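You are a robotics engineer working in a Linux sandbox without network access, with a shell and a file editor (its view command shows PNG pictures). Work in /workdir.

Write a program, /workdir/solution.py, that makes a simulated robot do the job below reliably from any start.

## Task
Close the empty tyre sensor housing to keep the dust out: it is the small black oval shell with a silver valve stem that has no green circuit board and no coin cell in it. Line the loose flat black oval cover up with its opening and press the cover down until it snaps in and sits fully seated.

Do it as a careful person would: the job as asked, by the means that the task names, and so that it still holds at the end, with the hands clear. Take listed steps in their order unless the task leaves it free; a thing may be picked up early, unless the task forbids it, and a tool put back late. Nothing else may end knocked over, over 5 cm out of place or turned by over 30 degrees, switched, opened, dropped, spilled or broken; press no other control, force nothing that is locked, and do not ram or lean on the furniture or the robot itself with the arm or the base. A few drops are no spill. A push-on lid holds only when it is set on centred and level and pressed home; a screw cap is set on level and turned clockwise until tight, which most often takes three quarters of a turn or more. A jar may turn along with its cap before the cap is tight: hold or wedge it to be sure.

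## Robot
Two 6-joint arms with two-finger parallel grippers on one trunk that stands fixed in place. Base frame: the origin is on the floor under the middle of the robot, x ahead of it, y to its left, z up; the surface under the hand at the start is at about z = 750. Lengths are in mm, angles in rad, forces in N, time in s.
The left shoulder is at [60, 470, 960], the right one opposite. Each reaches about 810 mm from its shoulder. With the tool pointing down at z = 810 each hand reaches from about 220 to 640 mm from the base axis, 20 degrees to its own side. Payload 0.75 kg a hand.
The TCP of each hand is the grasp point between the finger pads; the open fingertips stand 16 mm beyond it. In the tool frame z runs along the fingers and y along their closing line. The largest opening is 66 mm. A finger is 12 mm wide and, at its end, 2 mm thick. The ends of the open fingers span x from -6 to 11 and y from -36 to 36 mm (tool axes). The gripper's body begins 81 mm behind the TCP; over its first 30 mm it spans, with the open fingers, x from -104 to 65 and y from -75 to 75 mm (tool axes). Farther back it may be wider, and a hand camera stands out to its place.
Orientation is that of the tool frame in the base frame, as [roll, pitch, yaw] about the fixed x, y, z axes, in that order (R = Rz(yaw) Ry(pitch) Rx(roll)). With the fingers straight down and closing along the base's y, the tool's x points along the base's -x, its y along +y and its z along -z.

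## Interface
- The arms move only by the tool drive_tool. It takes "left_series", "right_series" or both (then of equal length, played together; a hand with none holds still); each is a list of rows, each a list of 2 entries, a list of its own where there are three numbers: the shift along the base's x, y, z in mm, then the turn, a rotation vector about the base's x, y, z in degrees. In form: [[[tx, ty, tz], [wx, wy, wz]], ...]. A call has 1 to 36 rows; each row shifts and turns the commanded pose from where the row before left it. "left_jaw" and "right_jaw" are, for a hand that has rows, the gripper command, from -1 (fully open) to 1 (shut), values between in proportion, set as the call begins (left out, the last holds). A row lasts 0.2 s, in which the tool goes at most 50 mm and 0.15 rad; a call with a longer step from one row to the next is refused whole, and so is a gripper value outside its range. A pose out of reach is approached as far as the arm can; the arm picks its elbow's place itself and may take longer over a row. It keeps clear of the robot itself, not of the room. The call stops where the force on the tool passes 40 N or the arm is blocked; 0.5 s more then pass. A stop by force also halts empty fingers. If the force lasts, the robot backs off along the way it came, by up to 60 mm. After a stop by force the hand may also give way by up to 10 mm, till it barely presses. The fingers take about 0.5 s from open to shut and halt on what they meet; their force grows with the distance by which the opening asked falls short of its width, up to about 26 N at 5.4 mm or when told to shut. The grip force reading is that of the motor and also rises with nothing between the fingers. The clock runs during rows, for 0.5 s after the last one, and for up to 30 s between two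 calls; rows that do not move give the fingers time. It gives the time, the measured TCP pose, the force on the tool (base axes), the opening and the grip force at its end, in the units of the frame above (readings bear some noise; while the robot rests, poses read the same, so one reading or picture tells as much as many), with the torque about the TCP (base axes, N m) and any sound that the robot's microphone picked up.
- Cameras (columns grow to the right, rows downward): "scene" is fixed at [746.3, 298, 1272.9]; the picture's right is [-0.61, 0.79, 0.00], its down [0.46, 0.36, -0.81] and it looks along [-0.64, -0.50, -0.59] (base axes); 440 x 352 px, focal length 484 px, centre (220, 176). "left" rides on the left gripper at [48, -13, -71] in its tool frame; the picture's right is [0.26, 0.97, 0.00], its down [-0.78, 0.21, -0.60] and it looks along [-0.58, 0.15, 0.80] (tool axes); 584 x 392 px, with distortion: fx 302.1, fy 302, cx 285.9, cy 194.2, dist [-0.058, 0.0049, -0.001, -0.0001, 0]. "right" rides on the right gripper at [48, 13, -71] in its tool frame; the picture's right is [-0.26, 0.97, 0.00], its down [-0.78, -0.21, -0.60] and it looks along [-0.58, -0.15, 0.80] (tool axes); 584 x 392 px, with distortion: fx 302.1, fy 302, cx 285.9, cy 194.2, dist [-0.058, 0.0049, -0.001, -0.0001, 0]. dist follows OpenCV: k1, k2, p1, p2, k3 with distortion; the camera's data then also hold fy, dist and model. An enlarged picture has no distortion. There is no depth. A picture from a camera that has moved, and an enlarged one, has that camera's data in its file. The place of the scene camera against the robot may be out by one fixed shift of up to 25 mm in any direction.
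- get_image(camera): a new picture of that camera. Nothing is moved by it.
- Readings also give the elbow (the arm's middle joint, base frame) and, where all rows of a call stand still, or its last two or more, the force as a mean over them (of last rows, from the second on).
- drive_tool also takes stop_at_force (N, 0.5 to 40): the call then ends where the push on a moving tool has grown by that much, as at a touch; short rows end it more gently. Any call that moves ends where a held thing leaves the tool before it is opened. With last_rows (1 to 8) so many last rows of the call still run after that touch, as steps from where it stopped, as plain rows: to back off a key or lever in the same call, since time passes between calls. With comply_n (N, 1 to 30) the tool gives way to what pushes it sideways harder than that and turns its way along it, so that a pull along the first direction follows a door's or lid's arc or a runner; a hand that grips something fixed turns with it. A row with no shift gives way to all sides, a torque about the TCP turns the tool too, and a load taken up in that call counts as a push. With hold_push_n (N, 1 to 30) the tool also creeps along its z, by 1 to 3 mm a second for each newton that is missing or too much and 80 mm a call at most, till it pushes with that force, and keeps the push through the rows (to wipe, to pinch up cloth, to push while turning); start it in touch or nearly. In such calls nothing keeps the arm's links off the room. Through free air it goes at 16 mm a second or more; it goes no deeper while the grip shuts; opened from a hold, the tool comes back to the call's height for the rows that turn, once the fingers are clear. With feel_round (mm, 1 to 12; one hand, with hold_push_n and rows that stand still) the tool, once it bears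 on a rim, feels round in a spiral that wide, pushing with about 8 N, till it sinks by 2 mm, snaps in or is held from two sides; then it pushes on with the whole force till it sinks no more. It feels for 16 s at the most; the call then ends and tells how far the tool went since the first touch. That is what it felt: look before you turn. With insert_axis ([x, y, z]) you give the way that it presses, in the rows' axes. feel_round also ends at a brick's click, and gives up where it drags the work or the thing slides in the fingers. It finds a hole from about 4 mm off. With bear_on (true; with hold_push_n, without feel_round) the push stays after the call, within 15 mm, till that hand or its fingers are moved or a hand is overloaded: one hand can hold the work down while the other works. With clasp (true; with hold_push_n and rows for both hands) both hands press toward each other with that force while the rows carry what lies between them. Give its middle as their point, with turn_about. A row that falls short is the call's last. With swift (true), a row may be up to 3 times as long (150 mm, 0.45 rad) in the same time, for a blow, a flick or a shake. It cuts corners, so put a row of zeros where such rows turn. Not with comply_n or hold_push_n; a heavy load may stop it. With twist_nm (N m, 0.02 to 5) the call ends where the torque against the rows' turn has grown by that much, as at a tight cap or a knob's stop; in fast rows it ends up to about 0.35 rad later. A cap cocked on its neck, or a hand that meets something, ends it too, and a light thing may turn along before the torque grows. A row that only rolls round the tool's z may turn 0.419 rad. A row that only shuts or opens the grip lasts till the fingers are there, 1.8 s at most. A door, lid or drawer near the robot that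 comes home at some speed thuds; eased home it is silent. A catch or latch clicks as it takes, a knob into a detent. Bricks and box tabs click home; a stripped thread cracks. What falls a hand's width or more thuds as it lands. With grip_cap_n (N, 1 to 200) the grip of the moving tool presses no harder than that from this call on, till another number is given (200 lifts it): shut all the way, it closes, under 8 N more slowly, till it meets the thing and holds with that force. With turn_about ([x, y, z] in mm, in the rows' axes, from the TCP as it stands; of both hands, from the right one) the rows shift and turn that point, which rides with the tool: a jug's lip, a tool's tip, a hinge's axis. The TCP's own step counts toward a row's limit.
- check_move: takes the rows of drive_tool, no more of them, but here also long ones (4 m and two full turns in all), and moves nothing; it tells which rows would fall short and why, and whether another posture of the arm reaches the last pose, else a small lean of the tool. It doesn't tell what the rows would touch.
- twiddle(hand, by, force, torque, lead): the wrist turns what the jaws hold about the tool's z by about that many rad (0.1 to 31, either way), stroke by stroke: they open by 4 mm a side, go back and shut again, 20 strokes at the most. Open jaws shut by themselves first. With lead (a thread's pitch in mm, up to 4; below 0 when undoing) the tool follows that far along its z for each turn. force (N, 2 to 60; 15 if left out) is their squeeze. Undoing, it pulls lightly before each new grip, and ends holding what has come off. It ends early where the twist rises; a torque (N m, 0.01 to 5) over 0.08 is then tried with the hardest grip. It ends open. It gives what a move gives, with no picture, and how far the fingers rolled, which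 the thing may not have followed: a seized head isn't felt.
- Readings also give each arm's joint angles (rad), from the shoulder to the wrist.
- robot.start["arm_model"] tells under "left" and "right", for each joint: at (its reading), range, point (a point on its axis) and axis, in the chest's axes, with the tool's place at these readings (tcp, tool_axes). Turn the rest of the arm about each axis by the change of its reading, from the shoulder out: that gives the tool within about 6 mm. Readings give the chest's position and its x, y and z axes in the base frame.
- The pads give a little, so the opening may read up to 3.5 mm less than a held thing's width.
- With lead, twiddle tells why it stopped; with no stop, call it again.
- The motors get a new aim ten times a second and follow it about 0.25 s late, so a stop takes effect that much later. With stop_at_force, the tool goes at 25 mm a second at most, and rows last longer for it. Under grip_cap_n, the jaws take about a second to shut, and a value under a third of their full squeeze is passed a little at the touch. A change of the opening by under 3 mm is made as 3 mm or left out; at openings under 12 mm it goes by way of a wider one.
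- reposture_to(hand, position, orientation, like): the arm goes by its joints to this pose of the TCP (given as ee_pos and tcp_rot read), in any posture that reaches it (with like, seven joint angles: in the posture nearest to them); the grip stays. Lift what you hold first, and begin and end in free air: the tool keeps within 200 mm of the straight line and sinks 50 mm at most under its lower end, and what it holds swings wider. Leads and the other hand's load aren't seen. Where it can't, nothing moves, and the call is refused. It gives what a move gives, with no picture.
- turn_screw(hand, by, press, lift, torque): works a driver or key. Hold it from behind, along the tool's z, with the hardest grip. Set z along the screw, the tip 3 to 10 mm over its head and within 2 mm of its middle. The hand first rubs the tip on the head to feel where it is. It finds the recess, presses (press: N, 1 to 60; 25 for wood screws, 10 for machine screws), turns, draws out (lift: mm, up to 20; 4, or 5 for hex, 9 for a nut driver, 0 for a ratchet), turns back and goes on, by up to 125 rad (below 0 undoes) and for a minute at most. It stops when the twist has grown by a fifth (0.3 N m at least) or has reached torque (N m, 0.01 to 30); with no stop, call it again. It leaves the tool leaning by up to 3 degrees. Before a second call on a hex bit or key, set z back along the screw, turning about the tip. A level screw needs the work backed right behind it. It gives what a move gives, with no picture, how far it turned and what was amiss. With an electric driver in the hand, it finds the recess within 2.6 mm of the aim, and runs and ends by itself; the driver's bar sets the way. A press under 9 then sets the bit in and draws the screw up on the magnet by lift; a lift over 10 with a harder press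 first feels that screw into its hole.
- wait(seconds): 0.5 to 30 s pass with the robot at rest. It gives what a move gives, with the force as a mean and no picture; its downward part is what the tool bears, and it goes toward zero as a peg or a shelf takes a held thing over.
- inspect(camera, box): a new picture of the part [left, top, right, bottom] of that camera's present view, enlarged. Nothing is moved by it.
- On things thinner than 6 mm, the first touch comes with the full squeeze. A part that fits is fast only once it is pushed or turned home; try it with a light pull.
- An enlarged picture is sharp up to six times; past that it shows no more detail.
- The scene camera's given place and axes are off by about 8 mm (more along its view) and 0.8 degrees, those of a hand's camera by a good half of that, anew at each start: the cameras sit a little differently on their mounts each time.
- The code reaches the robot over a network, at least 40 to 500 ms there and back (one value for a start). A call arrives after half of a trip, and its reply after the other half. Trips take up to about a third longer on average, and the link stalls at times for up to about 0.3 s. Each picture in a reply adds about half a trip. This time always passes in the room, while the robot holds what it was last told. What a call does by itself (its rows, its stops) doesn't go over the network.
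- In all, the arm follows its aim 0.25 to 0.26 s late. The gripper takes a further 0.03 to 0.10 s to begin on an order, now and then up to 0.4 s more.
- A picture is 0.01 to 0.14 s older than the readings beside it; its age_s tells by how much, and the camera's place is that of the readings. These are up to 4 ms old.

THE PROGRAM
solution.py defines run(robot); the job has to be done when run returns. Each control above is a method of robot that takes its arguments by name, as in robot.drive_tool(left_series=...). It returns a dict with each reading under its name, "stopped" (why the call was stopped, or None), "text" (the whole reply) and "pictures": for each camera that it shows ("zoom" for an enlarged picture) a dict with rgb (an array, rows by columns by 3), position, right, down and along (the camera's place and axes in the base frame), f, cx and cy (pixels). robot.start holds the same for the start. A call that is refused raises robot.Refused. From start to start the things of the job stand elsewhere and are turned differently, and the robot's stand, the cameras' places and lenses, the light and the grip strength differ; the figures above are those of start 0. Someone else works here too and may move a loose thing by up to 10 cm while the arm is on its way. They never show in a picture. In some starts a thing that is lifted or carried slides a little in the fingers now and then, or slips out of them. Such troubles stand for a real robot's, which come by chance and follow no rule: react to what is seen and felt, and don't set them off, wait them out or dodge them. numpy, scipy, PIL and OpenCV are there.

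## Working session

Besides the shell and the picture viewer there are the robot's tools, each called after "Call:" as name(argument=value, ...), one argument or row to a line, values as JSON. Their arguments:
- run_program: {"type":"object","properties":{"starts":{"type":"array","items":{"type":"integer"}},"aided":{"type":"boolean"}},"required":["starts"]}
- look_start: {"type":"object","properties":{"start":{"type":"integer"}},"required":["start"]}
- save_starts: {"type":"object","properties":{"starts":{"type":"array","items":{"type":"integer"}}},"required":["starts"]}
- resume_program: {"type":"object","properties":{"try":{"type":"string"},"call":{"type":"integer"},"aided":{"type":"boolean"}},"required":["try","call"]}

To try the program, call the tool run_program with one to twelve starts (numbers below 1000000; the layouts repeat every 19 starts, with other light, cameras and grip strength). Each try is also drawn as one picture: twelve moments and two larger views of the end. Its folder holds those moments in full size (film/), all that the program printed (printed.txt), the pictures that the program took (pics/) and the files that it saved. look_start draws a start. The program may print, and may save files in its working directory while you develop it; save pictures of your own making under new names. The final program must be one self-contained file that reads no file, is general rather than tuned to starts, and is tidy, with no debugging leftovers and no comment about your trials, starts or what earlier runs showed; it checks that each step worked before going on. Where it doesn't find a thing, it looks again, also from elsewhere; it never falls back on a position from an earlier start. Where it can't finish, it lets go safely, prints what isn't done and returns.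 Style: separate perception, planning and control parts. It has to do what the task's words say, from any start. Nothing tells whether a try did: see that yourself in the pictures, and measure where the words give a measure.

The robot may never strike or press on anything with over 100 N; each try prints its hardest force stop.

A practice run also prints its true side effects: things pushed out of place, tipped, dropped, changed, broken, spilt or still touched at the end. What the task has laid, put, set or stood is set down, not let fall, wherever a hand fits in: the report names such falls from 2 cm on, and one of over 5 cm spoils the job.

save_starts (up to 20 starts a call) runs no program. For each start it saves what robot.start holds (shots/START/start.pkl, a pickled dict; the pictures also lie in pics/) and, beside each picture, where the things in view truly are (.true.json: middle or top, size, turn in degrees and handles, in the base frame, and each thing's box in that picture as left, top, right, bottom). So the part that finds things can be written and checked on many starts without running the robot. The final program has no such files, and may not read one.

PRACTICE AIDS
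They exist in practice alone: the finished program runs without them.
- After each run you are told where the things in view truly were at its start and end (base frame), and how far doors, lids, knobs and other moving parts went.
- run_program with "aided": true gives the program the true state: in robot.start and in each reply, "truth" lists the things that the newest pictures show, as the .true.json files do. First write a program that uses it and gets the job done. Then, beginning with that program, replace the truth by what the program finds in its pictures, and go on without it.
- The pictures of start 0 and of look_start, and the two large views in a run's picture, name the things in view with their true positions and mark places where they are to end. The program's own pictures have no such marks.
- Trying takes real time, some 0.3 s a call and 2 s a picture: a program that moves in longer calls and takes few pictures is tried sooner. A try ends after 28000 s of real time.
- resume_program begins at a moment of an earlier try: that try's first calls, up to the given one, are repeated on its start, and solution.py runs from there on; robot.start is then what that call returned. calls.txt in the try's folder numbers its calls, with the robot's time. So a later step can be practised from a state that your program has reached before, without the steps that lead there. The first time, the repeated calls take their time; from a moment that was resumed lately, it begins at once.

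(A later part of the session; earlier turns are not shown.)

```bash
cd /workdir; cat src/a_geom.py src/c_plan.py src/d_arm.py
```

```text
"""Closes the empty tyre sensor housing with the loose cover. Lengths are in mm, angles in degrees."""

import copy
from collections import namedtuple
from itertools import product

import cv2
import numpy as np
from scipy.spatial import cKDTree
from scipy.spatial.transform import Rotation

# ---------------------------------------------------------------- geometry

X, Y, Z = np.eye(3)


def frame(position=(0, 0, 0), rotation=None):
    """A rigid transform as a 4 x 4 matrix."""
    result = np.eye(4)
    result[:3, 3] = position
    if rotation is not None:
        result[:3, :3] = rotation
    return result


def turn(axis, degrees):
    return frame(rotation=Rotation.from_rotvec(axis * degrees, degrees=True).as_matrix())


def shift(x=0.0, y=0.0, z=0.0):
    return frame((x, y, z))


def inverse(pose):
    return frame(-pose[:3, :3].T @ pose[:3, 3], pose[:3, :3].T)


def apply(pose, points):
    return np.asarray(points) @ pose[:3, :3].T + pose[:3, 3]


def from_vector(vector):
    """A transform from a shift and a rotation vector."""
    return frame(vector[:3], cv2.Rodrigues(np.radians(vector[3:]))[0])


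def to_vector(pose):
    return np.r_[pose[:3, 3], Rotation.from_matrix(pose[:3, :3]).as_rotvec(degrees=True)]


def difference(target, current):
    """The shift and turn along the base axes from one pose to another."""
    return to_vector(frame(target[:3, 3] - current[:3, 3], target[:3, :3] @ current[:3, :3].T))


def heading(pose):
    return np.degrees(np.arctan2(pose[1, 0], pose[0, 0]))


def upright(x, y, z, degrees):
    return shift(x, y, z) @ turn(Z, degrees)


def level(pose):
    return upright(*pose[:3, 3], heading(pose))


def span(first, second):
    """The level distance between two poses."""
    return np.hypot(*(first[:2, 3] - second[:2, 3]))


def aligned(pose, direction):
    """An oval's pose, turned end for end if need be so that its x points the given way."""
    return pose if pose[:3, 0] @ direction >= 0 else pose @ turn(Z, 180)


def oval(length, width, radius, height=0.0):
    """Points round a level rectangle with rounded corners."""
    angle = np.linspace(0, np.pi / 2, 12)
    corner = np.c_[length / 2 - radius * (1 - np.cos(angle)), width / 2 - radius * (1 - np.sin(angle))]
    ring = np.vstack([corner, corner[::-1] * [-1, 1], -corner, corner[::-1] * [1, -1]])
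    return np.c_[ring, np.full(len(ring), height)]


def oval_distance(points, length, width, radius):
    """How far points lie outside such a rectangle (negative inside), seen from above."""
    beyond = np.abs(points[..., :2]) - [length / 2 - radius, width / 2 - radius]
    return np.linalg.norm(np.maximum(beyond, 0), axis=-1) + np.minimum(beyond.max(axis=-1), 0) - radius


def grid(half_x, half_y, step):
    """Points of a level raster round the origin; columns run along x and rows along y."""
    x, y = np.meshgrid(np.arange(-half_x, half_x + step / 2, step), np.arange(-half_y, half_y + step / 2, step))
    return np.dstack([x, y, np.zeros_like(x, float)])


# ---------------------------------------------------------------- the parts and the gripper

# A part's frame lies in the middle of its top, with x along its length and z up. Its outline is a
# rounded rectangle: length, width and corner radius. The housing's valve stem points along -y.
Part = namedtuple("Part", "name outline height")
COVER = Part("cover", (65.0, 27.8, 11.1), 2.5)
RESTING_COVER = COVER._replace(name="cover at the housing")
HOUSING = Part("housing", (66.8, 29.7, 12.0), 10.7)
STEM = np.array([(x, y, z) for x in (-11, 5) for y in (-58, -14) for z in (-8, 15)], float)
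MARK = np.array([0.6, -4.0, 0.0])    # the small light ring on the cover
TABLE_HEIGHT = 750.0

# The light specks on the housing's rim and on its floor. They show in light and shade, where its black outline doesn't.
SPECKS = np.array([
    (-31.1, -7.7, 0.0), (-30.0, -9.4, 0.1), (-28.1, -11.6, -0.1), (-20.6, -13.6, 0.1), (-18.1, -13.4, 0.0),
    (-16.9, -14.0, 0.1), (3.2, -13.7, 0.6), (16.9, -13.8, 0.7), (21.8, -13.7, 0.8), (24.8, -13.4, 0.2),
    (26.3, -12.3, 0.1), (28.6, -10.3, 0.3), (29.4, -10.5, -0.3), (31.5, -8.0, 0.1), (30.4, -7.6, 0.6),
    (31.7, -6.0, 0.6), (31.8, -4.2, 0.6), (32.0, -0.1, 0.3), (32.3, 1.6, 0.2), (32.6, 4.1, -0.2), (30.4, 7.4, 0.4),
    (31.5, 7.9, 0.0), (30.7, 9.3, 0.3), (29.2, 9.3, 0.4), (29.3, 10.8, 0.6), (27.3, 11.1, 0.5), (26.9, 12.2, 0.7),
    (25.1, 13.0, 0.5), (23.1, 13.2, 0.3), (22.0, 13.9, 0.4), (13.9, 13.3, 0.2), (10.7, 13.7, 0.1), (4.7, 13.2, 0.1),
    (-0.2, 13.7, 0.1), (-7.3, 13.7, 0.0), (-21.6, 13.6, -0.1), (-23.7, 13.7, 0.3), (-25.4, 12.3, 0.4),
    (-28.4, 11.0, 0.3), (-29.5, 9.1, 0.3), (-31.1, 6.4, 0.2),
    (-24.9, -9.6, -7.8), (-22.7, -6.8, -8.0), (-21.3, 7.6, -8.1), (-21.1, 0.6, -7.8), (-17.0, 1.7, -8.3),
    (-17.0, -2.4, -8.0), (-16.6, 4.8, -8.1), (-15.5, 1.8, -8.2), (-15.5, -8.4, -8.2), (-13.7, -8.1, -8.2),
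    (-11.7, 9.2, -8.0), (-11.4, -1.2, -7.9), (-10.9, -5.3, -8.0), (-10.6, 4.8, -8.1), (-10.1, 0.5, -8.0),
    (-9.5, -0.7, -8.0), (-9.4, -3.4, -8.1), (-8.7, -9.4, -8.0), (-7.3, -7.0, -8.2), (-6.7, -0.4, -8.0),
    (-6.2, 2.3, -8.0), (-5.8, -10.2, -7.9), (-4.0, -4.1, -8.0), (-3.7, 0.7, -8.2), (-3.5, 7.9, -8.0),
    (-2.8, -6.3, -8.1), (-2.3, 9.7, -8.0), (-2.0, -0.9, -8.0), (-1.8, -4.6, -8.2), (-1.3, 0.6, -8.1),
    (-0.4, -5.5, -8.1), (0.3, -11.1, -8.2), (2.1, 10.6, -8.0), (2.2, -3.3, -8.0), (2.5, -0.7, -8.1), (3.2, 1.3, -8.0),
    (3.9, 6.4, -8.0), (5.3, 5.1, -8.1), (5.7, -3.2, -8.2), (6.2, 10.1, -8.1), (6.3, 5.7, -8.2), (6.6, -0.1, -8.0),
    (8.3, -8.5, -8.2), (8.4, 4.3, -8.1), (8.4, 9.8, -8.1), (9.2, -0.7, -8.1),
])

# The frame between the fingertips, in the tool frame: z up along the fingers, x toward the camera.
TIPS = shift(5.5, 0, 16) @ turn(X, 180)
FULL_OPENING = 66.0
PAD_GIVE = 0.6    # the opening reads this much less than the width of a firmly held thing


def hull_of(part, margin=0.0):
    """The corners of a part's convex body, grown by a margin."""
    outline = np.add(part.outline, [2 * margin, 2 * margin, margin])
    return np.vstack([oval(*outline), oval(*outline, -1.5 if part is COVER else -part.height)])


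# ---------------------------------------------------------------- planning

REACH = 560.0           # of the wrist from the shoulder's axis, as far as the arm is steady
WRIST_LENGTH = 216.0    # from the wrist to the fingertips
GRIP_PLACE = 18.5       # the cover is held this far from its middle, which keeps the fingers off the stem
RELEASE_GAP = 6.0       # between the fingertips and the rim, while the cover is lined up
CARRY_HEIGHT = 42.0     # of the fingertips over the table: clear of the stem, yet a short fall
TRANSIT_HEIGHT = 110.0
ELBOW_ROOM = 20.0       # that the fingers want beside the housing when they pick the cover up


def toward(pose, goal):
    """The level direction from one pose to another."""
    return (goal[:3, 3] - pose[:3, 3]) * [1, 1, 0] / span(pose, goal)


def facing(pose, shoulder):
    return aligned(pose, toward(pose, shoulder))


def overreach(part, shoulder):
    """How far a part lies beyond where an upright hand can hold its nearer end."""
    return span(facing(part, shoulder) @ shift(GRIP_PLACE) @ inverse(TIPS), shoulder) - REACH


def leaning(tips, shoulder, way=(0, 0, 0)):
    """A pose of the fingertips, leant toward the shoulder as far as the arm needs to reach it and go on by `way`."""
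    wrist = tips @ shift(z=WRIST_LENGTH) @ inverse(TIPS)
    beyond = max(span(wrist, shoulder), span(shift(*way) @ wrist, shoulder), REACH) - REACH
    by_leaning, inward = min(beyond, WRIST_LENGTH / 2), toward(tips, shoulder)
    lean = turn(np.cross(Z, inward), np.degrees(np.arcsin(by_leaning / WRIST_LENGTH)))
    return frame(tips[:3, 3] + inward * (beyond - by_leaning), lean[:3, :3] @ tips[:3, :3])


def clearance(housing, cover):
    """The gap between the housing with its stem, and a cover with room for the fingers beside it."""
    stem = np.linspace(STEM[[0, 4]], STEM[[2, 6]], 6).reshape(-1, 3)
    taken = apply(inverse(level(cover)) @ housing, np.vstack([oval(*HOUSING.outline), stem]))
    return oval_distance(taken, COVER.outline[0], 55, 10).min()


def room(housing, points):
    """How far points stay from the housing and its stem, seen from above."""
    points = apply(inverse(housing), points)
    from_stem = oval_distance(points - STEM.mean(axis=0), *np.ptp(STEM, axis=0)[:2], 0) - 3
    return min(oval_distance(points, *HOUSING.outline).min(), from_stem.min())


def finger_room(housing, pose):
    """The room round the ground that the fingers sweep as they shut at a pose."""
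    return room(housing, apply(pose, list(product((-6, 0, 6), (-26, -20, -14, 14, 20, 26), [0]))))


def behind(cover, way):
    """The spot, in the cover's frame, from which the shut fingertips can push it a given way."""
    line = np.outer(np.arange(45), -way @ cover[:3, :3] / np.linalg.norm(way))
    return line[np.argmax(oval_distance(line, *COVER.outline) > 8)]


def shove(housing, cover):
    """For a cover alongside the housing, the spot behind it and the way by which to push it past the housing's end."""
    along, across = -np.sign((inverse(cover) @ housing)[:2, 3])
    return (-41 * along, 5 * across, 0), 45 * along * cover[:3, 0]


def grip_place(housing, cover):
    """How far along a cover on or by the housing the fingers are to take it; None if it is better shoved."""
    place = max(range(-24, 25, 2), key=lambda x: min(finger_room(housing, cover @ shift(x)), 10) - 0.05 * abs(x))
    if finger_room(housing, cover @ shift(place)) > 3:
        return place
    spot, way = shove(housing, cover)
    if room(housing, apply(cover, spot) + np.outer(np.linspace(0, 1, 10), way)) > 6:
        return None
    below = inverse(cover) @ housing
    in_line = abs(below[1, 0]) < 0.25
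    return below[0, 3] - np.copysign(GRIP_PLACE, below[0, 3]) if in_line else place


def way_in(part, shoulder):
    """The way by which a part has to be drawn for an arm to work on it; none if it is near enough."""
    beyond = overreach(part, shoulder)
    return toward(part, shoulder) * (beyond + 10) * (beyond > 12)


def way_home(part, home, shoulder):
    """The way from a part back to its home, as far as a leaning hand can follow it."""
    ways = np.linspace((home - part)[:3, 3] * [1, 1, 0], np.zeros(3), 21)
    return next((way for way in ways if overreach(shift(*way) @ part, shoulder) < 60), ways[-1])


def closing_effort(housing, cover, shoulder):
    """How ill an arm is placed to close the housing: the way to draw it, and tolls for a handover and a crowd."""
    way = way_in(housing, shoulder)
    crowded = way.any() and clearance(shift(*way) @ housing, cover) < 10
    return np.linalg.norm(way) + 8 * (overreach(cover, shoulder) > 20) + 40 * crowded


def free_spot(housing, margin, shoulders, near):
    """A place for the cover in front of the robot that these arms reach and that is `margin` clear of the housing."""
    def cost(spot):
        beyond = max(overreach(spot, shoulder) for shoulder in shoulders)
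        return 2 * max(beyond + 10, 0) + 2 * max(margin - clearance(housing, spot), 0) + 0.02 * span(spot, near)

    places = product(range(335, 396, 20), range(-320, 321, 10))
    return min((upright(x, y, TABLE_HEIGHT + COVER.height, 90) for x, y in places), key=cost)


def hovering(housing, held, gap):
    """The pose of the fingertips in which the held cover is lined up, and it and they are `gap` over the rim."""
    tips = housing @ shift(z=COVER.height) @ inverse(held)
    lowest = apply(tips, [(x, y, 0) for x in (-6, 6) for y in (-15, 15)])[:, 2].min()
    return shift(z=gap + max(housing[2, 3] - lowest, 0)) @ tips


def misalignment(cover, housing):
    """How far a cover is out of line with the opening: along its length, and sideways at its worse end."""
    ends = apply(inverse(housing) @ cover, np.outer([-30, 30], X))
    return abs(ends[:, 0].mean()), np.abs(ends[:, 1]).max()


def carry_path(start, goal):
    """A level way that keeps to the robot's side of the table, and turns only in its last leg."""
    corner = start.copy()
    corner[:3, 3] = min(start[0, 3], goal[0, 3]), goal[1, 3], goal[2, 3]
    return [corner, goal]


# ---------------------------------------------------------------- control

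JOINTS = [0, 1, 3, 4, 5, 6]
STILL = [[0.0, 0.0, 0.0], [0.0, 0.0, 0.0]]


class Setback(Exception):
    """A step didn't work, so the job has to begin anew from what can be seen."""


class Missing(Setback):
    """A part is not where it was last seen."""


class Linkage:
    """The kinematics of one arm."""

    def __init__(self, start, side):
        model = start["arm_model"][side]
        chest = frame(start["chest position"], np.array(start["chest axes"]).T)
        self.rest = np.array(model["at"])[JOINTS]
        self.points = apply(chest, np.array(model["point"])[JOINTS])
        self.axes = np.array(model["axis"])[JOINTS] @ chest[:3, :3].T
        self.axes /= np.linalg.norm(self.axes, axis=1, keepdims=True)
        rotation = Rotation.from_matrix(chest[:3, :3] @ np.array(model["tool_axes"]).T).as_matrix()
        self.tool = frame(apply(chest, model["tcp"]), rotation)

    def forward(self, joints):
        """The tool's pose, and how it shifts and turns for each rad of each joint."""
        pose, axes, points = frame(), [], []
        for axis, point, angle in zip(self.axes, self.points, joints - self.rest):
            axes.append(pose[:3, :3] @ axis)
            points.append(apply(pose, point))
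            rotation = cv2.Rodrigues(axis * angle)[0]
            pose = pose @ frame(point - rotation @ point, rotation)
        pose = pose @ self.tool
        return pose, np.vstack([np.cross(axes, pose[:3, 3] - np.array(points)).T, np.degrees(axes).T])

    def joints_for(self, pose, joints):
        """The joint angles near `joints` that come closest to a pose."""
        weights = np.array([1, 1, 1, 3.5, 3.5, 3.5])
        for _ in range(60):
            reached, jacobian = self.forward(joints)
            error, jacobian = difference(pose, reached) * weights, jacobian * weights[:, None]
            if np.abs(error).max() < 1e-3:
                break
            step = np.linalg.solve(jacobian.T @ jacobian + 4 * np.eye(6), jacobian.T @ error)
            joints = joints + step * min(1.0, 0.4 / np.abs(step).max())
        return joints


class Arm:
    """Moves one hand to poses of the frame between its fingertips, in spite of sag and friction."""

    # How far each joint's command has to lead before the joint moves, how far it sags (rad), and its N mm per rad.
    FRICTION = np.array([2, 17, 7, 2, 3, 2]) * 1e-3
    SAG = np.array([0, -24, -8, 0, 0, 0]) * 1e-3
    STIFFNESS = np.array([43, 220, 260, 20, 37, 10]) * 1e3

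    def __init__(self, robot, side):
        self.robot, self.side = robot, side
        self.linkage = Linkage(robot.start, side)
        self.shoulder = frame(self.linkage.points[1])
        self.skew = frame()
        self.bias = self.SAG.copy()
        self.heard = ""
        self.read(robot.start)
        self.command = self.tool

    def read(self, reply):
        self.reply = reply
        rotation = Rotation.from_euler("xyz", reply[self.side + "_tcp_rot"]).as_matrix()
        self.tool = frame(reply[self.side + "_ee_pos"], rotation)
        self.opening = reply[self.side + "_opening"]
        self.joints = self.linkage.joints_for(self.tool, np.array(reply[self.side + "_joint angles"])[JOINTS])

    def check(self, reply):
        """Take in the reply to a move, and raise a setback if the move was stopped."""
        self.read(reply)
        self.heard += "".join(line for line in reply["text"].splitlines() if line.startswith("heard"))
        if reply["stopped"]:
            self.command = self.tool
            raise Setback(f"the {self.side} arm {reply['stopped']}")

    @property
    def tips(self):
        """The pose of the fingertips; `skew` is how far the hand is truly turned from its reading."""
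        read = self.tool @ TIPS
        return frame(read[:3, 3], self.skew[:3, :3] @ read[:3, :3])

    def tool_for(self, tips):
        return frame(tips[:3, 3], self.skew[:3, :3].T @ tips[:3, :3]) @ inverse(TIPS)

    def level_by(self, pose, weight):
        """Correct the skew by the measured pose of a thing that lies level; gives its pose afterwards."""
        seen = inverse(self.tips) @ pose
        self.skew = from_vector(weight * difference(level(pose), pose)) @ self.skew
        return level(self.tips @ seen)

    def anchor(self):
        """Make the commanded pose known exactly, with the hand staying about where it is. Only in free air."""
        command = self.linkage.forward(self.joints + self.bias)[0]
        position, orientation = list(command[:3, 3]), list(Rotation.from_matrix(command[:3, :3]).as_euler("xyz"))
        try:
            reply = self.robot.reposture_to(hand=self.side, position=position, orientation=orientation,
                                            like=self.reply[self.side + "_joint angles"])
        except self.robot.Refused:
            return
        self.command = command
        self.check(reply)

    def jacobian(self):
        """How the fingertips shift and turn for each rad of each joint."""
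        jacobian = self.linkage.forward(self.joints)[1]
        jacobian[:3] += np.cross(np.radians(jacobian[3:]).T, self.tips[:3, 3] - self.tool[:3, 3]).T
        return jacobian

    def drive(self, rows, opening=None, **options):
        options[self.side + "_series"] = rows
        if opening is not None:
            options[self.side + "_jaw"] = float(np.clip(1 - 2 * opening / FULL_OPENING, -1, 1))
        self.check(self.robot.drive_tool(**options))

    def glide(self, commands, opening=None):
        """Take the commanded pose along straight lines through the given poses."""
        rows = []
        for command in commands:
            step = difference(command, self.command)
            count = int(np.ceil(max(np.linalg.norm(step[:3]) / 40, np.linalg.norm(step[3:]) / 8, 1)))
            rows += [[list(step[:3] / count), list(step[3:] / count)]] * count
            self.command = command
        rows.append(STILL)
        for first in range(0, len(rows), 36):
            self.drive(rows[first:first + 36], opening)

    def push_joints(self, change, opening=None):
        """Turn the joints by `change`, leading each through its friction, and learn from the outcome."""
        goal = self.joints + change
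        lead = self.bias + self.FRICTION * np.clip(change / np.array([0.3, 0.3, 0.3, 1, 1, 1]) * 1e3, -1, 1)
        way = [goal] if np.abs(change).max() < 0.02 else [self.joints, goal]
        if abs(change[5]) > 2:
            way.insert(1, goal - change / 2)
        self.glide([self.linkage.forward(joints + lead)[0] for joints in way], opening)
        self.bias += np.clip(0.7 * (goal - self.joints), -0.01, 0.01)

    def change_for(self, tips):
        """How the joints have to turn to reach a pose, with the wrist's roll kept inside its range."""
        goal = self.linkage.joints_for(self.tool_for(tips), self.joints)
        goal[5] = (goal[5] + np.pi) % (2 * np.pi) - np.pi
        return goal - self.joints

    def travel(self, tips, opening=None):
        """Go to within a few mm of a pose."""
        self.push_joints(self.change_for(tips), opening)
        if np.linalg.norm(difference(tips, self.tips)[:3]) > 20:
            raise Setback(f"the {self.side} arm fell short")

    def relax(self):
        """Take the lead off the joints, so that they don't creep on."""
        self.push_joints(np.zeros(6))

    def nudge(self, tips):
        """Shift the command by part of a small error, sparing the sticky shoulder.

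        The arm ignores very small changes of its command, so the way there includes a slight twist of the wrist.
        """
        weights = np.array([10, 10, 3, 2.6, 2.6, 9])
        slope = self.jacobian() * weights[:, None] * [1, 0, 1, 1, 1, 1]
        error = difference(tips, self.tips) * weights
        change = np.linalg.solve(slope.T @ slope + 1e4 * np.eye(6), slope.T @ error)
        command = self.linkage.forward(self.linkage.joints_for(self.command, self.joints) + 0.55 * change)[0]
        self.glide([command @ turn(Z, 1.2), command])

    def settle(self, tips, sideways, height, degrees):
        """Go to a pose, then nudge until it is met within the given tolerances."""
        if np.linalg.norm(difference(tips, self.tips)[:3]) > 5:
            self.travel(shift(z=2) @ tips)
            self.relax()
        for _ in range(30):
            error = difference(tips, self.tips)
            if np.hypot(*error[:2]) < sideways and abs(error[2]) < height and abs(error[5]) < degrees:
                return
            self.nudge(tips)
        raise Setback(f"the {self.side} arm would not settle")

    def grip(self, opening, force=200):
        self.drive([STILL], opening, grip_cap_n=force)
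        self.drive([STILL] * 2)

    def touch(self, slide=(0, 0, 0)):
        """Creep along the fingers until they bear lightly on something, while sliding by the given way."""
        rows = int(np.clip(np.linalg.norm(slide) / 4, 5, 18))
        self.drive([[list(np.divide(slide, rows)), STILL[1]]] * rows + [STILL] * 5, hold_push_n=3)
        lead = self.bias + self.FRICTION * [0, 1, 0, 0, 0, 0] + self.strain(3)
        self.command = self.linkage.forward(self.joints + lead)[0]

    def land(self):
        """Sink onto what lies 5 to 15 mm below. A short move down sets the joints' friction that way first."""
        self.travel(shift(z=-3) @ self.tips)
        self.touch()

    def strain(self, force):
        """How far the joints' commands have to lead for the fingertips to press straight down with a force."""
        return -force * self.jacobian()[2] / self.STIFFNESS

    def press_harder(self, force):
        """Add to the force with which the fingertips bear down, without dragging them sideways."""
        commanded = self.linkage.joints_for(self.command, self.joints)
        self.glide([self.linkage.forward(commanded + self.strain(force))[0]])

    def rise(self, height):
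        """Go straight up until the fingertips are about `height` over the table."""
        for _ in range(3):
            missing = TABLE_HEIGHT + height - self.tips[2, 3]
            if missing > 0.08 * height:
                self.travel(leaning(shift(z=missing) @ self.tips, self.shoulder))

    def withdraw(self):
        """Rise to carrying height from a touch or a stop, after which the commanded pose is only roughly known."""
        bias = self.bias.copy()
        self.push_joints(self.change_for(shift(z=max(TABLE_HEIGHT + CARRY_HEIGHT - self.tips[2, 3], 3)) @ self.tips))
        self.bias = bias
        self.anchor()
        self.rise(CARRY_HEIGHT)


class Hand(Arm):
    """An arm together with its camera; `held` is the cover's pose between the fingertips while they hold it."""

    def __init__(self, robot, side):
        super().__init__(robot, side)
        self.start_picture = robot.start["pictures"][side]
        self.mount = inverse(self.tips) @ camera_pose(self.start_picture)
        self.held = None

    def pinch(self):
        """Shut the fingers, gently at first lest a flat thing tip up; gives how much wider than the cover it is."""
        for force in (7, 7, 10, 14):
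            self.grip(0, force)
            if self.opening < COVER.outline[1] + 1:
                break
        if self.opening < HOUSING.outline[1] + 2:
            self.grip(0)
        return self.opening + PAD_GIVE - COVER.outline[1]

    def loosen(self):
        """Open just enough to come free; fingers that open wide inside the housing would take it along."""
        self.grip(self.opening + 7, 7)

    def picture(self):
        return self.robot.get_image(camera=self.side)["pictures"][self.side]

    def view(self, picture):
        return View(picture, self.tips @ self.mount).without(self.tips, *finger_bodies(self.opening))

    def past_cover(self, view):
        """A view with the held cover, if any, masked out."""
        return view if self.held is None else view.without(self.tips @ self.held, hull_of(COVER, 0.3))

    def close_up(self, margin, *poses):
        """An enlarged view of the parts at these poses and of `margin` round them."""
        whole = View(self.start_picture, self.tips @ self.mount)
        outline = oval(*np.add(HOUSING.outline, [2 * margin, 2 * margin, margin]))
        pixels = np.vstack([whole.project(pose, outline) for pose in poses])
        box = np.r_[np.clip(pixels.min(axis=0), 0, whole.size - 30), np.clip(pixels.max(axis=0), 30, whole.size)]
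        return self.view(self.robot.inspect(camera=self.side, box=[int(side) for side in box])["pictures"]["zoom"])
```

```bash
cd /workdir; cat src/b_vision.py; cat ed.py; cat ends.py; cat x1.py
```

```text
# ---------------------------------------------------------------- perception

def redness(rgb):
    """How much redder each pixel is than grey plastic; full glare, which only the table gives, counts as red."""
    red, green, _ = cv2.split(cv2.GaussianBlur(rgb, (0, 0), 0.6))
    lit = (green > 15) & (red < 200)
    grey = np.percentile(red[lit] / green[lit], 2) if lit.any() else 1.0
    return np.maximum(np.maximum(red - grey * green, 0), 2 * (red - 195)).astype(np.float32)


class View:
    """A picture, the pose of its camera, and which parts of it are free of known things in front."""

    def __init__(self, picture, camera):
        self.rgb = np.asarray(picture["rgb"], np.float32)
        self.camera = camera
        self.focal = np.array([picture["f"], picture.get("fy", picture["f"])], float)
        self.centre = np.array([picture["cx"], picture["cy"]], float) - 0.5
        self.radial = np.array(picture.get("dist", (0, 0)), float)[:2]
        self.size = np.array(self.rgb.shape[1::-1])
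        self.red = redness(self.rgb)
        self.table = np.clip((self.red - 4) / 14, 0, 1)
        self.free = np.ones_like(self.red)

    def project(self, pose, points):
        """The pixels of points that are given in the frame `pose`."""
        local = apply(inverse(self.camera) @ pose, points)
        flat = local[..., :2] / np.maximum(local[..., 2:], 1e-3)
        square = np.minimum((flat ** 2).sum(axis=-1, keepdims=True), 2.5)
        return flat * (1 + self.radial[0] * square + self.radial[1] * square ** 2) * self.focal + self.centre

    def cast(self, pose, pixels, heights):
        """The x and y in the frame `pose` at which the pixels of an enlarged picture lie, for each height."""
        camera = inverse(pose) @ self.camera
        rays = np.c_[(pixels - self.centre) / self.focal, np.ones(len(pixels))] @ camera[:3, :3].T
        return camera[:2, 3] + rays[:, :2] / rays[:, 2:] * (np.reshape(heights, (-1, 1, 1)) - camera[2, 3])

    def scale(self, pose):
        """Pixels per mm at the origin of `pose`."""
        return self.focal[0] / max((inverse(self.camera) @ pose)[2, 3], 40.0)

    def sample(self, image, pixels):
        pixels = np.atleast_2d(pixels).astype(np.float32)
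        return cv2.remap(image, pixels[..., 0], pixels[..., 1], cv2.INTER_LINEAR, borderValue=(np.nan,) * 4)

    def without(self, pose, *bodies):
        """This view with the given convex bodies masked out."""
        view = copy.copy(self)
        view.free = self.free.copy()
        for corners in bodies:
            pixels = np.round(np.clip(self.project(pose, corners), -2e4, 2e4)).astype(np.int32)
            cv2.fillConvexPoly(view.free, cv2.convexHull(pixels), 0)
        return view

    def shows(self, pixels):
        return self.sample(self.free, pixels).reshape(pixels.shape[:-1]) > 0.99


def camera_pose(picture):
    axes = np.array([picture["right"], picture["down"], picture["along"]]).T
    return frame(picture["position"], Rotation.from_matrix(axes).as_matrix())


def peak_offset(before, at, after):
    """Where the parabola through three samples has its top, in samples from the middle one."""
    return np.clip(0.5 * (before - after) / np.minimum(before - 2 * at + after, -1e-6), -0.5, 0.5)


def solve(residuals, start, spread, noise):
    """Robust least squares for values that are expected within about `spread` of zero."""
    values = np.array(start, float)
    stiffness = np.eye(len(values)) / np.square(spread)
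    for _ in range(6):
        misfit = residuals(values) / noise
        slope = np.array([residuals(values + d) / noise - misfit for d in np.eye(len(values)) * 1e-3]) / 1e-3
        weighted = slope / (1 + (misfit / 2) ** 2)
        step = np.linalg.solve(weighted @ slope.T + stiffness, weighted @ misfit + stiffness @ values)
        values -= step
        if np.abs(step).max() < 0.005:
            break
    return values


def search_ovals(view, plane, reach, angles, step, count):
    """The poses on a plane, within `reach` of its origin, that look most like a black oval on the table."""
    half = np.ceil((COVER.outline[0] / 2 + 6) / step) * step
    places = grid(reach[0] + half, reach[1] + half, step)
    pixels = view.project(plane, places)
    top = np.where(view.shows(pixels), view.sample(view.table, pixels) - 0.5, 0).astype(np.float32)
    layers = []
    for angle in angles:
        distance = oval_distance(apply(turn(Z, -angle), grid(half, half, step)), *COVER.outline) - 0.5
        inside = (distance < 0) * np.where(distance > -5, 3.0, 1.0)
        outside = 1.0 * ((distance > 0) & (distance < 5))
        kernel = outside / outside.sum() - inside / inside.sum()
        layers.append(cv2.matchTemplate(top, kernel.astype(np.float32), cv2.TM_CCORR))
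    border = int(half / step)
    places, scores, best = places[border:-border, border:-border], np.max(layers, axis=0), np.argmax(layers, axis=0)
    poses = []
    while len(poses) < count and scores.max() > 0.2:
        peak = np.unravel_index(scores.argmax(), scores.shape)
        poses.append(plane @ upright(*places[peak], angles[best[peak]]))
        scores[np.linalg.norm(places - places[peak], axis=-1) < 30] = 0
    return poses


# ---- the cover, by the outline of its top

def outline_points(outline, count=160):
    """Evenly spread points of an outline, and their outward normals."""
    ring = oval(*outline)
    ring = np.vstack([ring, ring[:1]])
    way = np.r_[0, np.cumsum(np.linalg.norm(np.diff(ring, axis=0), axis=1))]
    points = np.array([np.interp(np.arange(count) / count * way[-1], way, values) for values in ring.T]).T
    normals = np.cross(np.roll(points, -1, axis=0) - np.roll(points, 1, axis=0), Z)
    return points, normals / np.linalg.norm(normals, axis=1, keepdims=True)


def find_edges(view, pixels, normals, reach):
    """Near each pixel, the first step outward from grey plastic to red table or dark shade, and if there is one."""
    steps = np.arange(-np.ceil(reach) - 4.5, np.ceil(reach) + 4.6, 0.5)
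    tangents = np.c_[-normals[:, 1], normals[:, 0]]
    lines = pixels[:, None] + steps[None, :, None] * normals[:, None]
    image = np.dstack([view.red, view.rgb[..., 2]])
    profiles = np.mean([view.sample(image, lines + k * tangents[:, None]) for k in range(-3, 4)], axis=0)
    red, blue = np.lib.stride_tricks.sliding_window_view(profiles.transpose(2, 0, 1), 17, axis=2)
    kernel = np.arange(-8, 9) * np.exp(-0.5 * (np.arange(-8, 9) / 2.4) ** 2)
    kernel /= kernel[9:].sum()
    rise = np.nan_to_num(np.maximum(red @ kernel, 0) + 0.7 * np.maximum(-blue @ kernel, 0))
    before, at, after = rise[:, :-2], rise[:, 1:-1], rise[:, 2:]
    clutter = np.nan_to_num(3 * red[:, 1:-1, 0] + 0.2 * blue[:, 1:-1, 0]) + 4
    peaks = np.where((at >= before) & (at >= after), at / (at + clutter), 0)
    first = np.maximum.accumulate(np.pad(peaks, ((0, 0), (1, 0)))[:, :-1], axis=1) < 0.25
    scores = peaks * np.where(first, 1, 0.3) * np.exp(-0.5 * (steps[9:-9] / reach) ** 2)
    best = np.arange(len(pixels)), scores.argmax(axis=1)
    offset = steps[9:-9][best[1]] + 0.5 * peak_offset(before[best], at[best], after[best])
    return pixels + offset[:, None] * normals, peaks[best] > 0.2


def fit_cover(view, guess, spread, reaches):
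    """Fit the cover's outline to the picture; gives its pose and the share of the visible outline that was found.

    `spread` tells how far the guess may be off along and about its own axes, and `reaches` how far
    to search in each round. A seventh value takes up how far the picture's blur shifts all edges.
    """
    points, outward = outline_points(COVER.outline)
    values, scale, share = np.zeros(7), view.scale(guess), 0.0
    for reach in reaches:
        reach = max(reach * scale, 2.0)
        pose = guess @ from_vector(values[:6])
        pixels = view.project(pose, points)
        tangents = view.project(pose, points + 0.1 * np.cross(Z, outward)) - pixels
        normals = np.c_[-tangents[:, 1], tangents[:, 0]] / np.linalg.norm(tangents, axis=1, keepdims=True)
        usable = view.shows(pixels + 4 * normals) & view.shows(pixels)
        edges, found = find_edges(view, pixels, normals, reach)
        found &= usable
        if found.sum() < 25:
            return pose, 0.0

        def residuals(v):
            return ((view.project(guess @ from_vector(v[:6]), points) - edges) * normals).sum(axis=1)[found] + v[6]

        values = solve(residuals, values, np.r_[spread, 0.5], max(reach / 5, 0.6))
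        share = np.sum(np.abs(residuals(values)) < max(1.2, 0.3 * scale)) / usable.sum()
    return guess @ from_vector(values[:6]), share


def looks_plain(view, pose):
    """Whether the oval at a pose is evenly grey, apart from the mark near the cover's middle."""
    places = grid(28, 11, 0.25)
    pixels = view.project(pose, places)
    wanted = view.shows(pixels) & (np.abs(places[..., 0]) > 4) & (oval_distance(places, *COVER.outline) < -5)
    if wanted.mean() < 0.3:
        return False
    light = np.log(cv2.GaussianBlur(np.nan_to_num(view.sample(view.rgb, pixels))[..., 1], (0, 0), 1) + 15)
    marks = np.abs(light - cv2.medianBlur(light, 5)) + cv2.morphologyEx(light, cv2.MORPH_TOPHAT, np.ones((9, 9)))
    return np.mean(marks[wanted] > 0.25) < 0.01 and view.sample(view.table, pixels)[wanted].mean() < 0.4


def locate_cover(view, guess, reach):
    """The cover's pose from a guess that is off by up to `reach`, or None where it isn't to be seen."""
    starts = search_ovals(view, guess, (reach, reach), range(-15, 16, 3), 1.0, 1) + [guess]
    fits = [fit_cover(view, start, [3, 3, 8, 4, 4, 3], (3, 2, 1.5, 0.7, 0.5)) for start in starts]
    pose, share = max(fits, key=lambda fit: fit[1])
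    return pose if share > 0.7 and looks_plain(view, pose) else None


def locate_held_cover(view, tips, guess):
    """The cover's pose between the fingertips, or None. Turned starts keep the fit off the edges of shadows."""
    spread = [3, 0.5, 1, 1.5, 5, 2]
    best = fit_cover(view, tips @ guess, spread, (5, 3, 1.5, 0.7, 0.5))
    for angle in (-5, -2, 2, 5):
        fit = fit_cover(view, tips @ turn(Z, angle) @ guess, spread, (2, 1.5, 0.7, 0.5))
        if fit[1] > best[1] + 0.05:
            best = fit
    return inverse(tips) @ best[0] if best[1] > 0.75 else None


def has_slid(view, pose):
    """Whether the held cover is no longer at its pose in the picture, judged by its free end."""
    fits = [fit_cover(view, pose, [1, 0.3, 0.3, 0.3, 2, 0.5], reaches) for reaches in ((0.5, 0.5), (3, 1.5, 0.5))]
    found, share = max(fits, key=lambda fit: fit[1])
    moved = np.linalg.norm(view.project(found, -32 * X) - view.project(pose, -32 * X)) / view.scale(pose)
    return share < 0.6 or moved > 0.7


# ---- a cover that may lean on the housing, black on black, by its mark

def find_mark(view, plane, reach):
    """The pixel that looks most like the cover's mark within `reach` of a plane's origin, and how much so."""
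    pixels = view.project(plane, grid(reach + 5, reach + 5, 0.25))
    light = np.log(cv2.GaussianBlur(np.nan_to_num(view.sample(view.rgb, pixels))[..., 1], (0, 0), 1) + 15)
    light = cv2.morphologyEx(light, cv2.MORPH_TOPHAT, np.ones((15, 15)))
    ring = np.exp(-((np.linalg.norm(grid(5, 5, 0.25), axis=-1) - 1.25) / 0.7) ** 2).astype(np.float32)
    pixels = pixels[20:-20, 20:-20]
    grey = view.sample(cv2.blur(view.free * (1 - view.table), (15, 15)), pixels) > 0.2
    scores = cv2.matchTemplate(light, ring, cv2.TM_CCOEFF_NORMED) * grey
    return pixels[np.unravel_index(scores.argmax(), scores.shape)], scores.max()


def resting_poses(view, mark):
    """The poses that put the cover's mark at a pixel while it lies on the table or the housing, or leans."""
    leans = [turn(Y, pitch) @ turn(X, roll) for pitch, roll in product(range(-30, 31, 10), range(-36, 37, 18))]
    rests = [shift(z=-apply(lean, oval(*COVER.outline))[:, 2].min()) @ lean for lean in leans]
    for rest, angle, error in product(rests + [shift(z=HOUSING.height)], range(0, 360, 3), (-3, 3)):
        pose = upright(0, 0, TABLE_HEIGHT + COVER.height + error, angle) @ rest
        place = apply(pose, MARK)
        yield shift(*view.cast(frame(), mark[None], place[2])[0, 0] - place[:2]) @ pose


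def locate_resting_cover(view, guess, reach):
    """The rough pose of a cover within `reach` of a guess, however it rests, or None."""
    mark, likeness = find_mark(view, level(guess), reach + 5)
    points, outward = outline_points(COVER.outline, 60)
    rings = points + np.reshape([-3, -1, 1, 3], (4, 1, 1)) * outward
    light = cv2.GaussianBlur(np.log(view.rgb[..., 1] + 15), (0, 0), 0.3 * view.scale(guess))

    def score(pose):
        pixels = view.project(pose, rings)
        table, brightness = (np.nan_to_num(view.sample(image, pixels)) for image in (view.table, light))
        edge = np.minimum(np.abs(brightness[2] - brightness[1]) / 0.3, 1)
        return np.mean(([-2, -2, 1, 1] @ table + edge) * view.shows(pixels).all(axis=0)) / 2

    pose = max(resting_poses(view, mark), key=score)
    return pose if likeness > 0.8 and score(pose) > 0.3 else None


# ---- the housing, by its specks

PATTERN_STEP = 0.2


def find_specks(view, scale):
    """The pixels at the middle of light specks; lines and edges give none."""
    sigma = 0.45 * scale
    light = cv2.GaussianBlur(np.log(view.rgb[..., 1] + view.rgb[..., 2] + 30), (0, 0), sigma)
    xx, yy, xy = (cv2.Sobel(light, cv2.CV_32F, *order) * sigma ** 2 / 4 for order in ((2, 0), (0, 2), (1, 1)))
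    bulge = cv2.GaussianBlur(np.maximum(-(xx + yy) / 2 - np.hypot((xx - yy) / 2, xy), 0), (0, 0), sigma / 2)
    peaks = (bulge == cv2.dilate(bulge, np.ones((5, 5)))) & (bulge > 0.012) & (view.free > 0)
    rows, columns = np.add(np.nonzero(peaks[1:-1, 1:-1]), 1)
    return np.c_[columns + peak_offset(*(bulge[rows, columns + k] for k in (-1, 0, 1))),
                 rows + peak_offset(*(bulge[rows + k, columns] for k in (-1, 0, 1)))]


def vote_poses(view, specks, guess, reach, angles, heights, count):
    """The poses near a guess for which most pairs of a known and a seen speck agree."""
    cell, candidates = 0.5, []
    half = int(reach / cell)
    size = 2 * half + 1
    for height in heights:
        places = view.cast(guess, specks, SPECKS[:, 2] + height)
        for angle in angles:
            cells = np.round((places - apply(turn(Z, angle), SPECKS)[:, None, :2]) / cell).reshape(-1, 2) + half
            cells = cells[((cells >= 0) & (cells < size)).all(axis=1)].astype(int)
            votes = np.bincount(cells @ [size, 1], minlength=size ** 2).reshape(size, size).astype(np.float32)
            votes = cv2.GaussianBlur(votes, (0, 0), 0.9) - cv2.GaussianBlur(votes, (0, 0), 3)
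            x, y = (np.array(np.unravel_index(votes.argmax(), votes.shape)) - half) * cell
            candidates.append((votes.max(), guess @ upright(x, y, height, angle)))
    return [pose for _, pose in sorted(candidates, key=lambda candidate: -candidate[0])[:count]]


def fit_specks(view, specks, guess, play):
    """Fit the known specks to the seen ones; gives the pose, and which of them match and which are in view.

    `play` tells how far the guess may be off in tilt; its height may be off by a little more.
    """
    values, scale, tree = np.zeros(6), view.scale(guess), cKDTree(specks)
    for reach in (1.2, 1.2, 0.9, 0.9, 0.6, 0.5, 0.5):
        pixels = view.project(guess @ from_vector(values), SPECKS)
        distance, nearest = tree.query(pixels)
        visible = view.shows(pixels)
        paired = visible & (distance < reach * scale)
        if paired.sum() < 3:
            break

        def residuals(v):
            return (view.project(guess @ from_vector(v), SPECKS[paired]) - specks[nearest[paired]]).ravel()

        values = solve(residuals, values, np.array([3, 3, 1.6 * play, play, play, 3]), reach * scale / 3)
    return guess @ from_vector(values), visible & (distance < 0.35 * scale), visible


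def match_housing(view, guess, reach, angles, heights, play):
    """The best of several fits of the housing's specks."""
    specks = find_specks(view, view.scale(guess))
    if len(specks) < 3:
        return guess, np.zeros(len(SPECKS), bool), np.ones(len(SPECKS), bool)
    starts = vote_poses(view, specks, guess, reach, angles, heights, 6)
    return max((fit_specks(view, specks, start, play) for start in starts), key=lambda fit: fit[1].sum())


def locate_housing(view, guess, reach):
    """The empty housing's pose from a guess that is off by up to `reach` and may be end for end, or None."""
    pose, matched, visible = match_housing(view, guess, reach, np.r_[-15:16:3, 165:196:3], (-14, -7, 0, 7, 14), 5)
    on_floor = matched & (SPECKS[:, 2] < -4)
    return pose if matched.sum() >= max(22, 0.33 * visible.sum()) and on_floor.sum() >= 4 else None


def locate_covered_housing(view, cover, guess):
    """The housing's pose by the specks that a cover leaves in sight, or None where too few show."""
    view = view.without(cover, hull_of(COVER, 0.5))
    pose, matched, visible = match_housing(view, guess, 25, range(-15, 16, 3), (-7, 0, 7), 3)
    return level(pose) if matched.sum() >= max(7, 0.38 * visible.sum()) else None


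def rim_pattern(view, housing, margin):
    """The fine pattern in the plane of the housing's rim, seen from above, and where it is in view."""
    places = grid(34 + margin, 16 + margin, PATTERN_STEP) + 0.3 * Z
    pixels = view.project(housing, places)
    seen = view.shows(pixels).astype(np.float32)
    light = np.log(np.nan_to_num(view.sample(view.rgb, pixels))[..., 1:].sum(axis=-1) + 30) * seen
    fine, coarse = (cv2.GaussianBlur(light, (0, 0), sigma) / (cv2.GaussianBlur(seen, (0, 0), sigma) + 1e-3)
                    for sigma in (1.2, 5))
    return np.clip(fine - coarse, -0.25, 0.25) * seen, seen


def learn_rim(view, housing):
    """The pattern of the rim alone, and the band that it fills."""
    pattern, seen = rim_pattern(view, housing, 0)
    band = seen * (np.abs(oval_distance(grid(34, 16, PATTERN_STEP), *HOUSING.outline) + 1.5) < 1.3)
    return pattern * band, band


def follow_rim(view, rim, guess, reach):
    """The housing's pose by what shows of its rim, from a guess that is shifted by up to `reach`, or None."""
    known, band = rim
    pattern, seen = rim_pattern(view, guess, reach)
    shared, known_energy, seen_energy = (cv2.matchTemplate(image, template, cv2.TM_CCORR) for image, template in
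                                         ((pattern, known), (seen, known ** 2), (pattern ** 2, band)))
    floor = 0.02 * np.sum(known ** 2)
    scores = shared / np.sqrt((np.abs(known_energy) + floor) * (np.abs(seen_energy) + floor))
    row, column = np.add(np.unravel_index(scores[1:-1, 1:-1].argmax(), np.subtract(scores.shape, 2)), 1)
    peak = np.array([column + peak_offset(*scores[row, column - 1:column + 2]),
                     row + peak_offset(*scores[row - 1:row + 2, column])])
    rivals = scores.copy()
    rivals[max(row - 5, 0):row + 6, max(column - 5, 0):column + 6] = 0
    distinct = scores[row, column] > max(0.3, rivals.max() + 0.08)
    return guess @ shift(*peak * PATTERN_STEP - reach) if distinct else None


LOCATE = {COVER: locate_cover, RESTING_COVER: locate_resting_cover, HOUSING: locate_housing}


# ---- the fingers

def finger_edges(opening):
    """Points along the end and the far edge of each finger, in the frame between the fingertips."""
    lines = np.array([[(5.2, -0.2, 0), (-5.9, -0.2, 0)], [(-5.9, -0.2, 0), (-13.7, 2.1, 22)]]) + [0, opening / 2, 0]
    lines = np.vstack([lines, lines[:, ::-1] * [1, -1, 1]])
    part = np.linspace(0.1, 0.9, 12)[None, :, None]
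    return lines[:, :1] * (1 - part) + lines[:, 1:] * part


def finger_bodies(opening):
    """The corners of both fingers with a small margin, in the frame between the fingertips."""
    corners = np.array([(5.6, -0.6, -0.4), (-6.3, -0.6, -0.4), (5.6, 2.4, -0.4), (-6.3, 2.4, -0.4),
                        (14, -0.6, 50), (-25, -0.6, 50), (14, 26, 50), (-25, 26, 50)]) + [0, opening / 2, 0]
    return corners, corners * [1, -1, 1]


def locate_camera(pictures, mount, opening):
    """Where a hand's camera truly sits, from the open fingers in pictures with different backgrounds."""
    view = View(pictures[0], mount)
    contrast = np.mean([np.log(np.float32(picture["rgb"]) + 8) @ np.float32([1.3, -0.35, -0.65])
                        for picture in pictures], axis=0)
    lines = finger_edges(opening)
    points = lines.reshape(-1, 3)
    along = np.diff(view.project(frame(), lines[:, [0, -1]]), axis=1)[:, 0]
    normals = np.c_[along[:, 1], -along[:, 0]] / np.linalg.norm(along, axis=1)[:, None]
    normals = np.repeat(normals, lines.shape[1], axis=0)
    offset = np.zeros(3)
    for step, blur, cap in ((1.0, 1.5, 0.5), (0.08, 0.8, 1.0)):
        smooth = cv2.GaussianBlur(contrast, (0, 0), blur)
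        trials = offset + step * np.mgrid[-18:19, -18:19, -18:19].reshape(3, -1).T
        pixels = view.project(frame(), points[:, None] + trials[None]).reshape(len(points), 37, -1, 2)
        rise = [view.sample(smooth, line + 1.3 * blur * normal) - view.sample(smooth, line - 1.3 * blur * normal)
                for line, normal in zip(pixels, normals)]
        offset = trials[np.argmax(np.clip(np.nan_to_num(rise), -0.2, cap).sum(axis=0))]
    return shift(*-offset) @ mount
def sub(path,old,new,count=1):
    path='/workdir/'+path
    s=open(path).read();assert old in s,(path,old);open(path,'w').write(s.replace(old,new,count))
def between(path,a,b,new):
    path='/workdir/'+path
    s=open(path).read();i=s.index(a);j=s.index(b,i) if b else len(s);open(path,'w').write(s[:i]+new+s[j:])
import sys,re,glob,numpy as np
for d in sorted(g for r in sys.argv[1:] for g in glob.glob(f'runs/{r}_start*')):
    t=open(d+'/dbg.txt').read()
    H=re.findall(r'truth housing (\[.*?\]) (\S+) (\S+) (\[.*?\])',t);C=re.findall(r'truth r cover (\[.*?\]) (\S+) (\S+) (\[.*?\])',t)
    h,c=H[-1],C[-1]
    sn=re.findall(r"heard[^']*",t)
    print(d[5:],'cover',c[0],c[3],'tilt',c[2],'dyaw',(float(c[1])-float(h[1])+90)%180-90,'dist',round(float(np.hypot(*(np.array(eval(c[0]))-eval(h[0]))[:2])),1),[s[7:40] for s in sn],re.findall(r'INSPECT (\[.*?\])',t)[-1:])

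_run=run
def run(robot):
  robot=Proxy(robot)
  try: _run(robot)
  except Exception as e: print(traceback.format_exc())
  finally: dump()
_mis=misalignment
def misalignment(c,h):
  r=_mis(c,h)
  if _i.stack(0)[1].function=='set_on': note('   INSPECT',to_vector(inverse(h)@c),r)
  return r
```

```bash
cd /workdir; ls runs | tail -50; ls runs/052_start4; cat runs/052_start4/printed.txt | head -50; grep -n "truth housing" runs/052_start4/dbg.txt | awk '{$1="";print}' | uniq | cut -c1-150 | head -40
```

```text
048_start118
048_start119
048_start120
048_start121
048_start122
048_start123
049_start140
049_start144
049_start145
049_start146
049_start159
049_start163
049_start164
049_start165
050_start0
050_start1
050_start10
050_start14
050_start16
050_start18
050_start3
050_start4
050_start5
050_start6
050_start8
050_start9
051_start0
051_start1
051_start10
051_start14
051_start16
051_start18
051_start3
051_start4
051_start5
051_start6
051_start8
051_start9
052_start0
052_start1
052_start10
052_start14
052_start16
052_start18
052_start3
052_start4
052_start5
052_start6
052_start8
052_start9
calls.txt
dbg.txt
film
film.png
log.pkl
pics
printed.txt
solution.py
steps.pkl
Setback: the right arm stopped in row 9 (right hand): the held thing left the tool; the commanded pose is now the measured one.
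 truth housing [381.0, -95.0, 763.0] -102.0 0 [750.0, 776.0]
 truth housing [424.0, -62.0, 763.0] -121.0 0 [750.0, 776.0]
 truth housing [424.0, -61.0, 763.0] -121.0 0 [750.0, 776.0]
 truth housing [424.0, -62.0, 763.0] -121.0 0 [750.0, 776.0]
```

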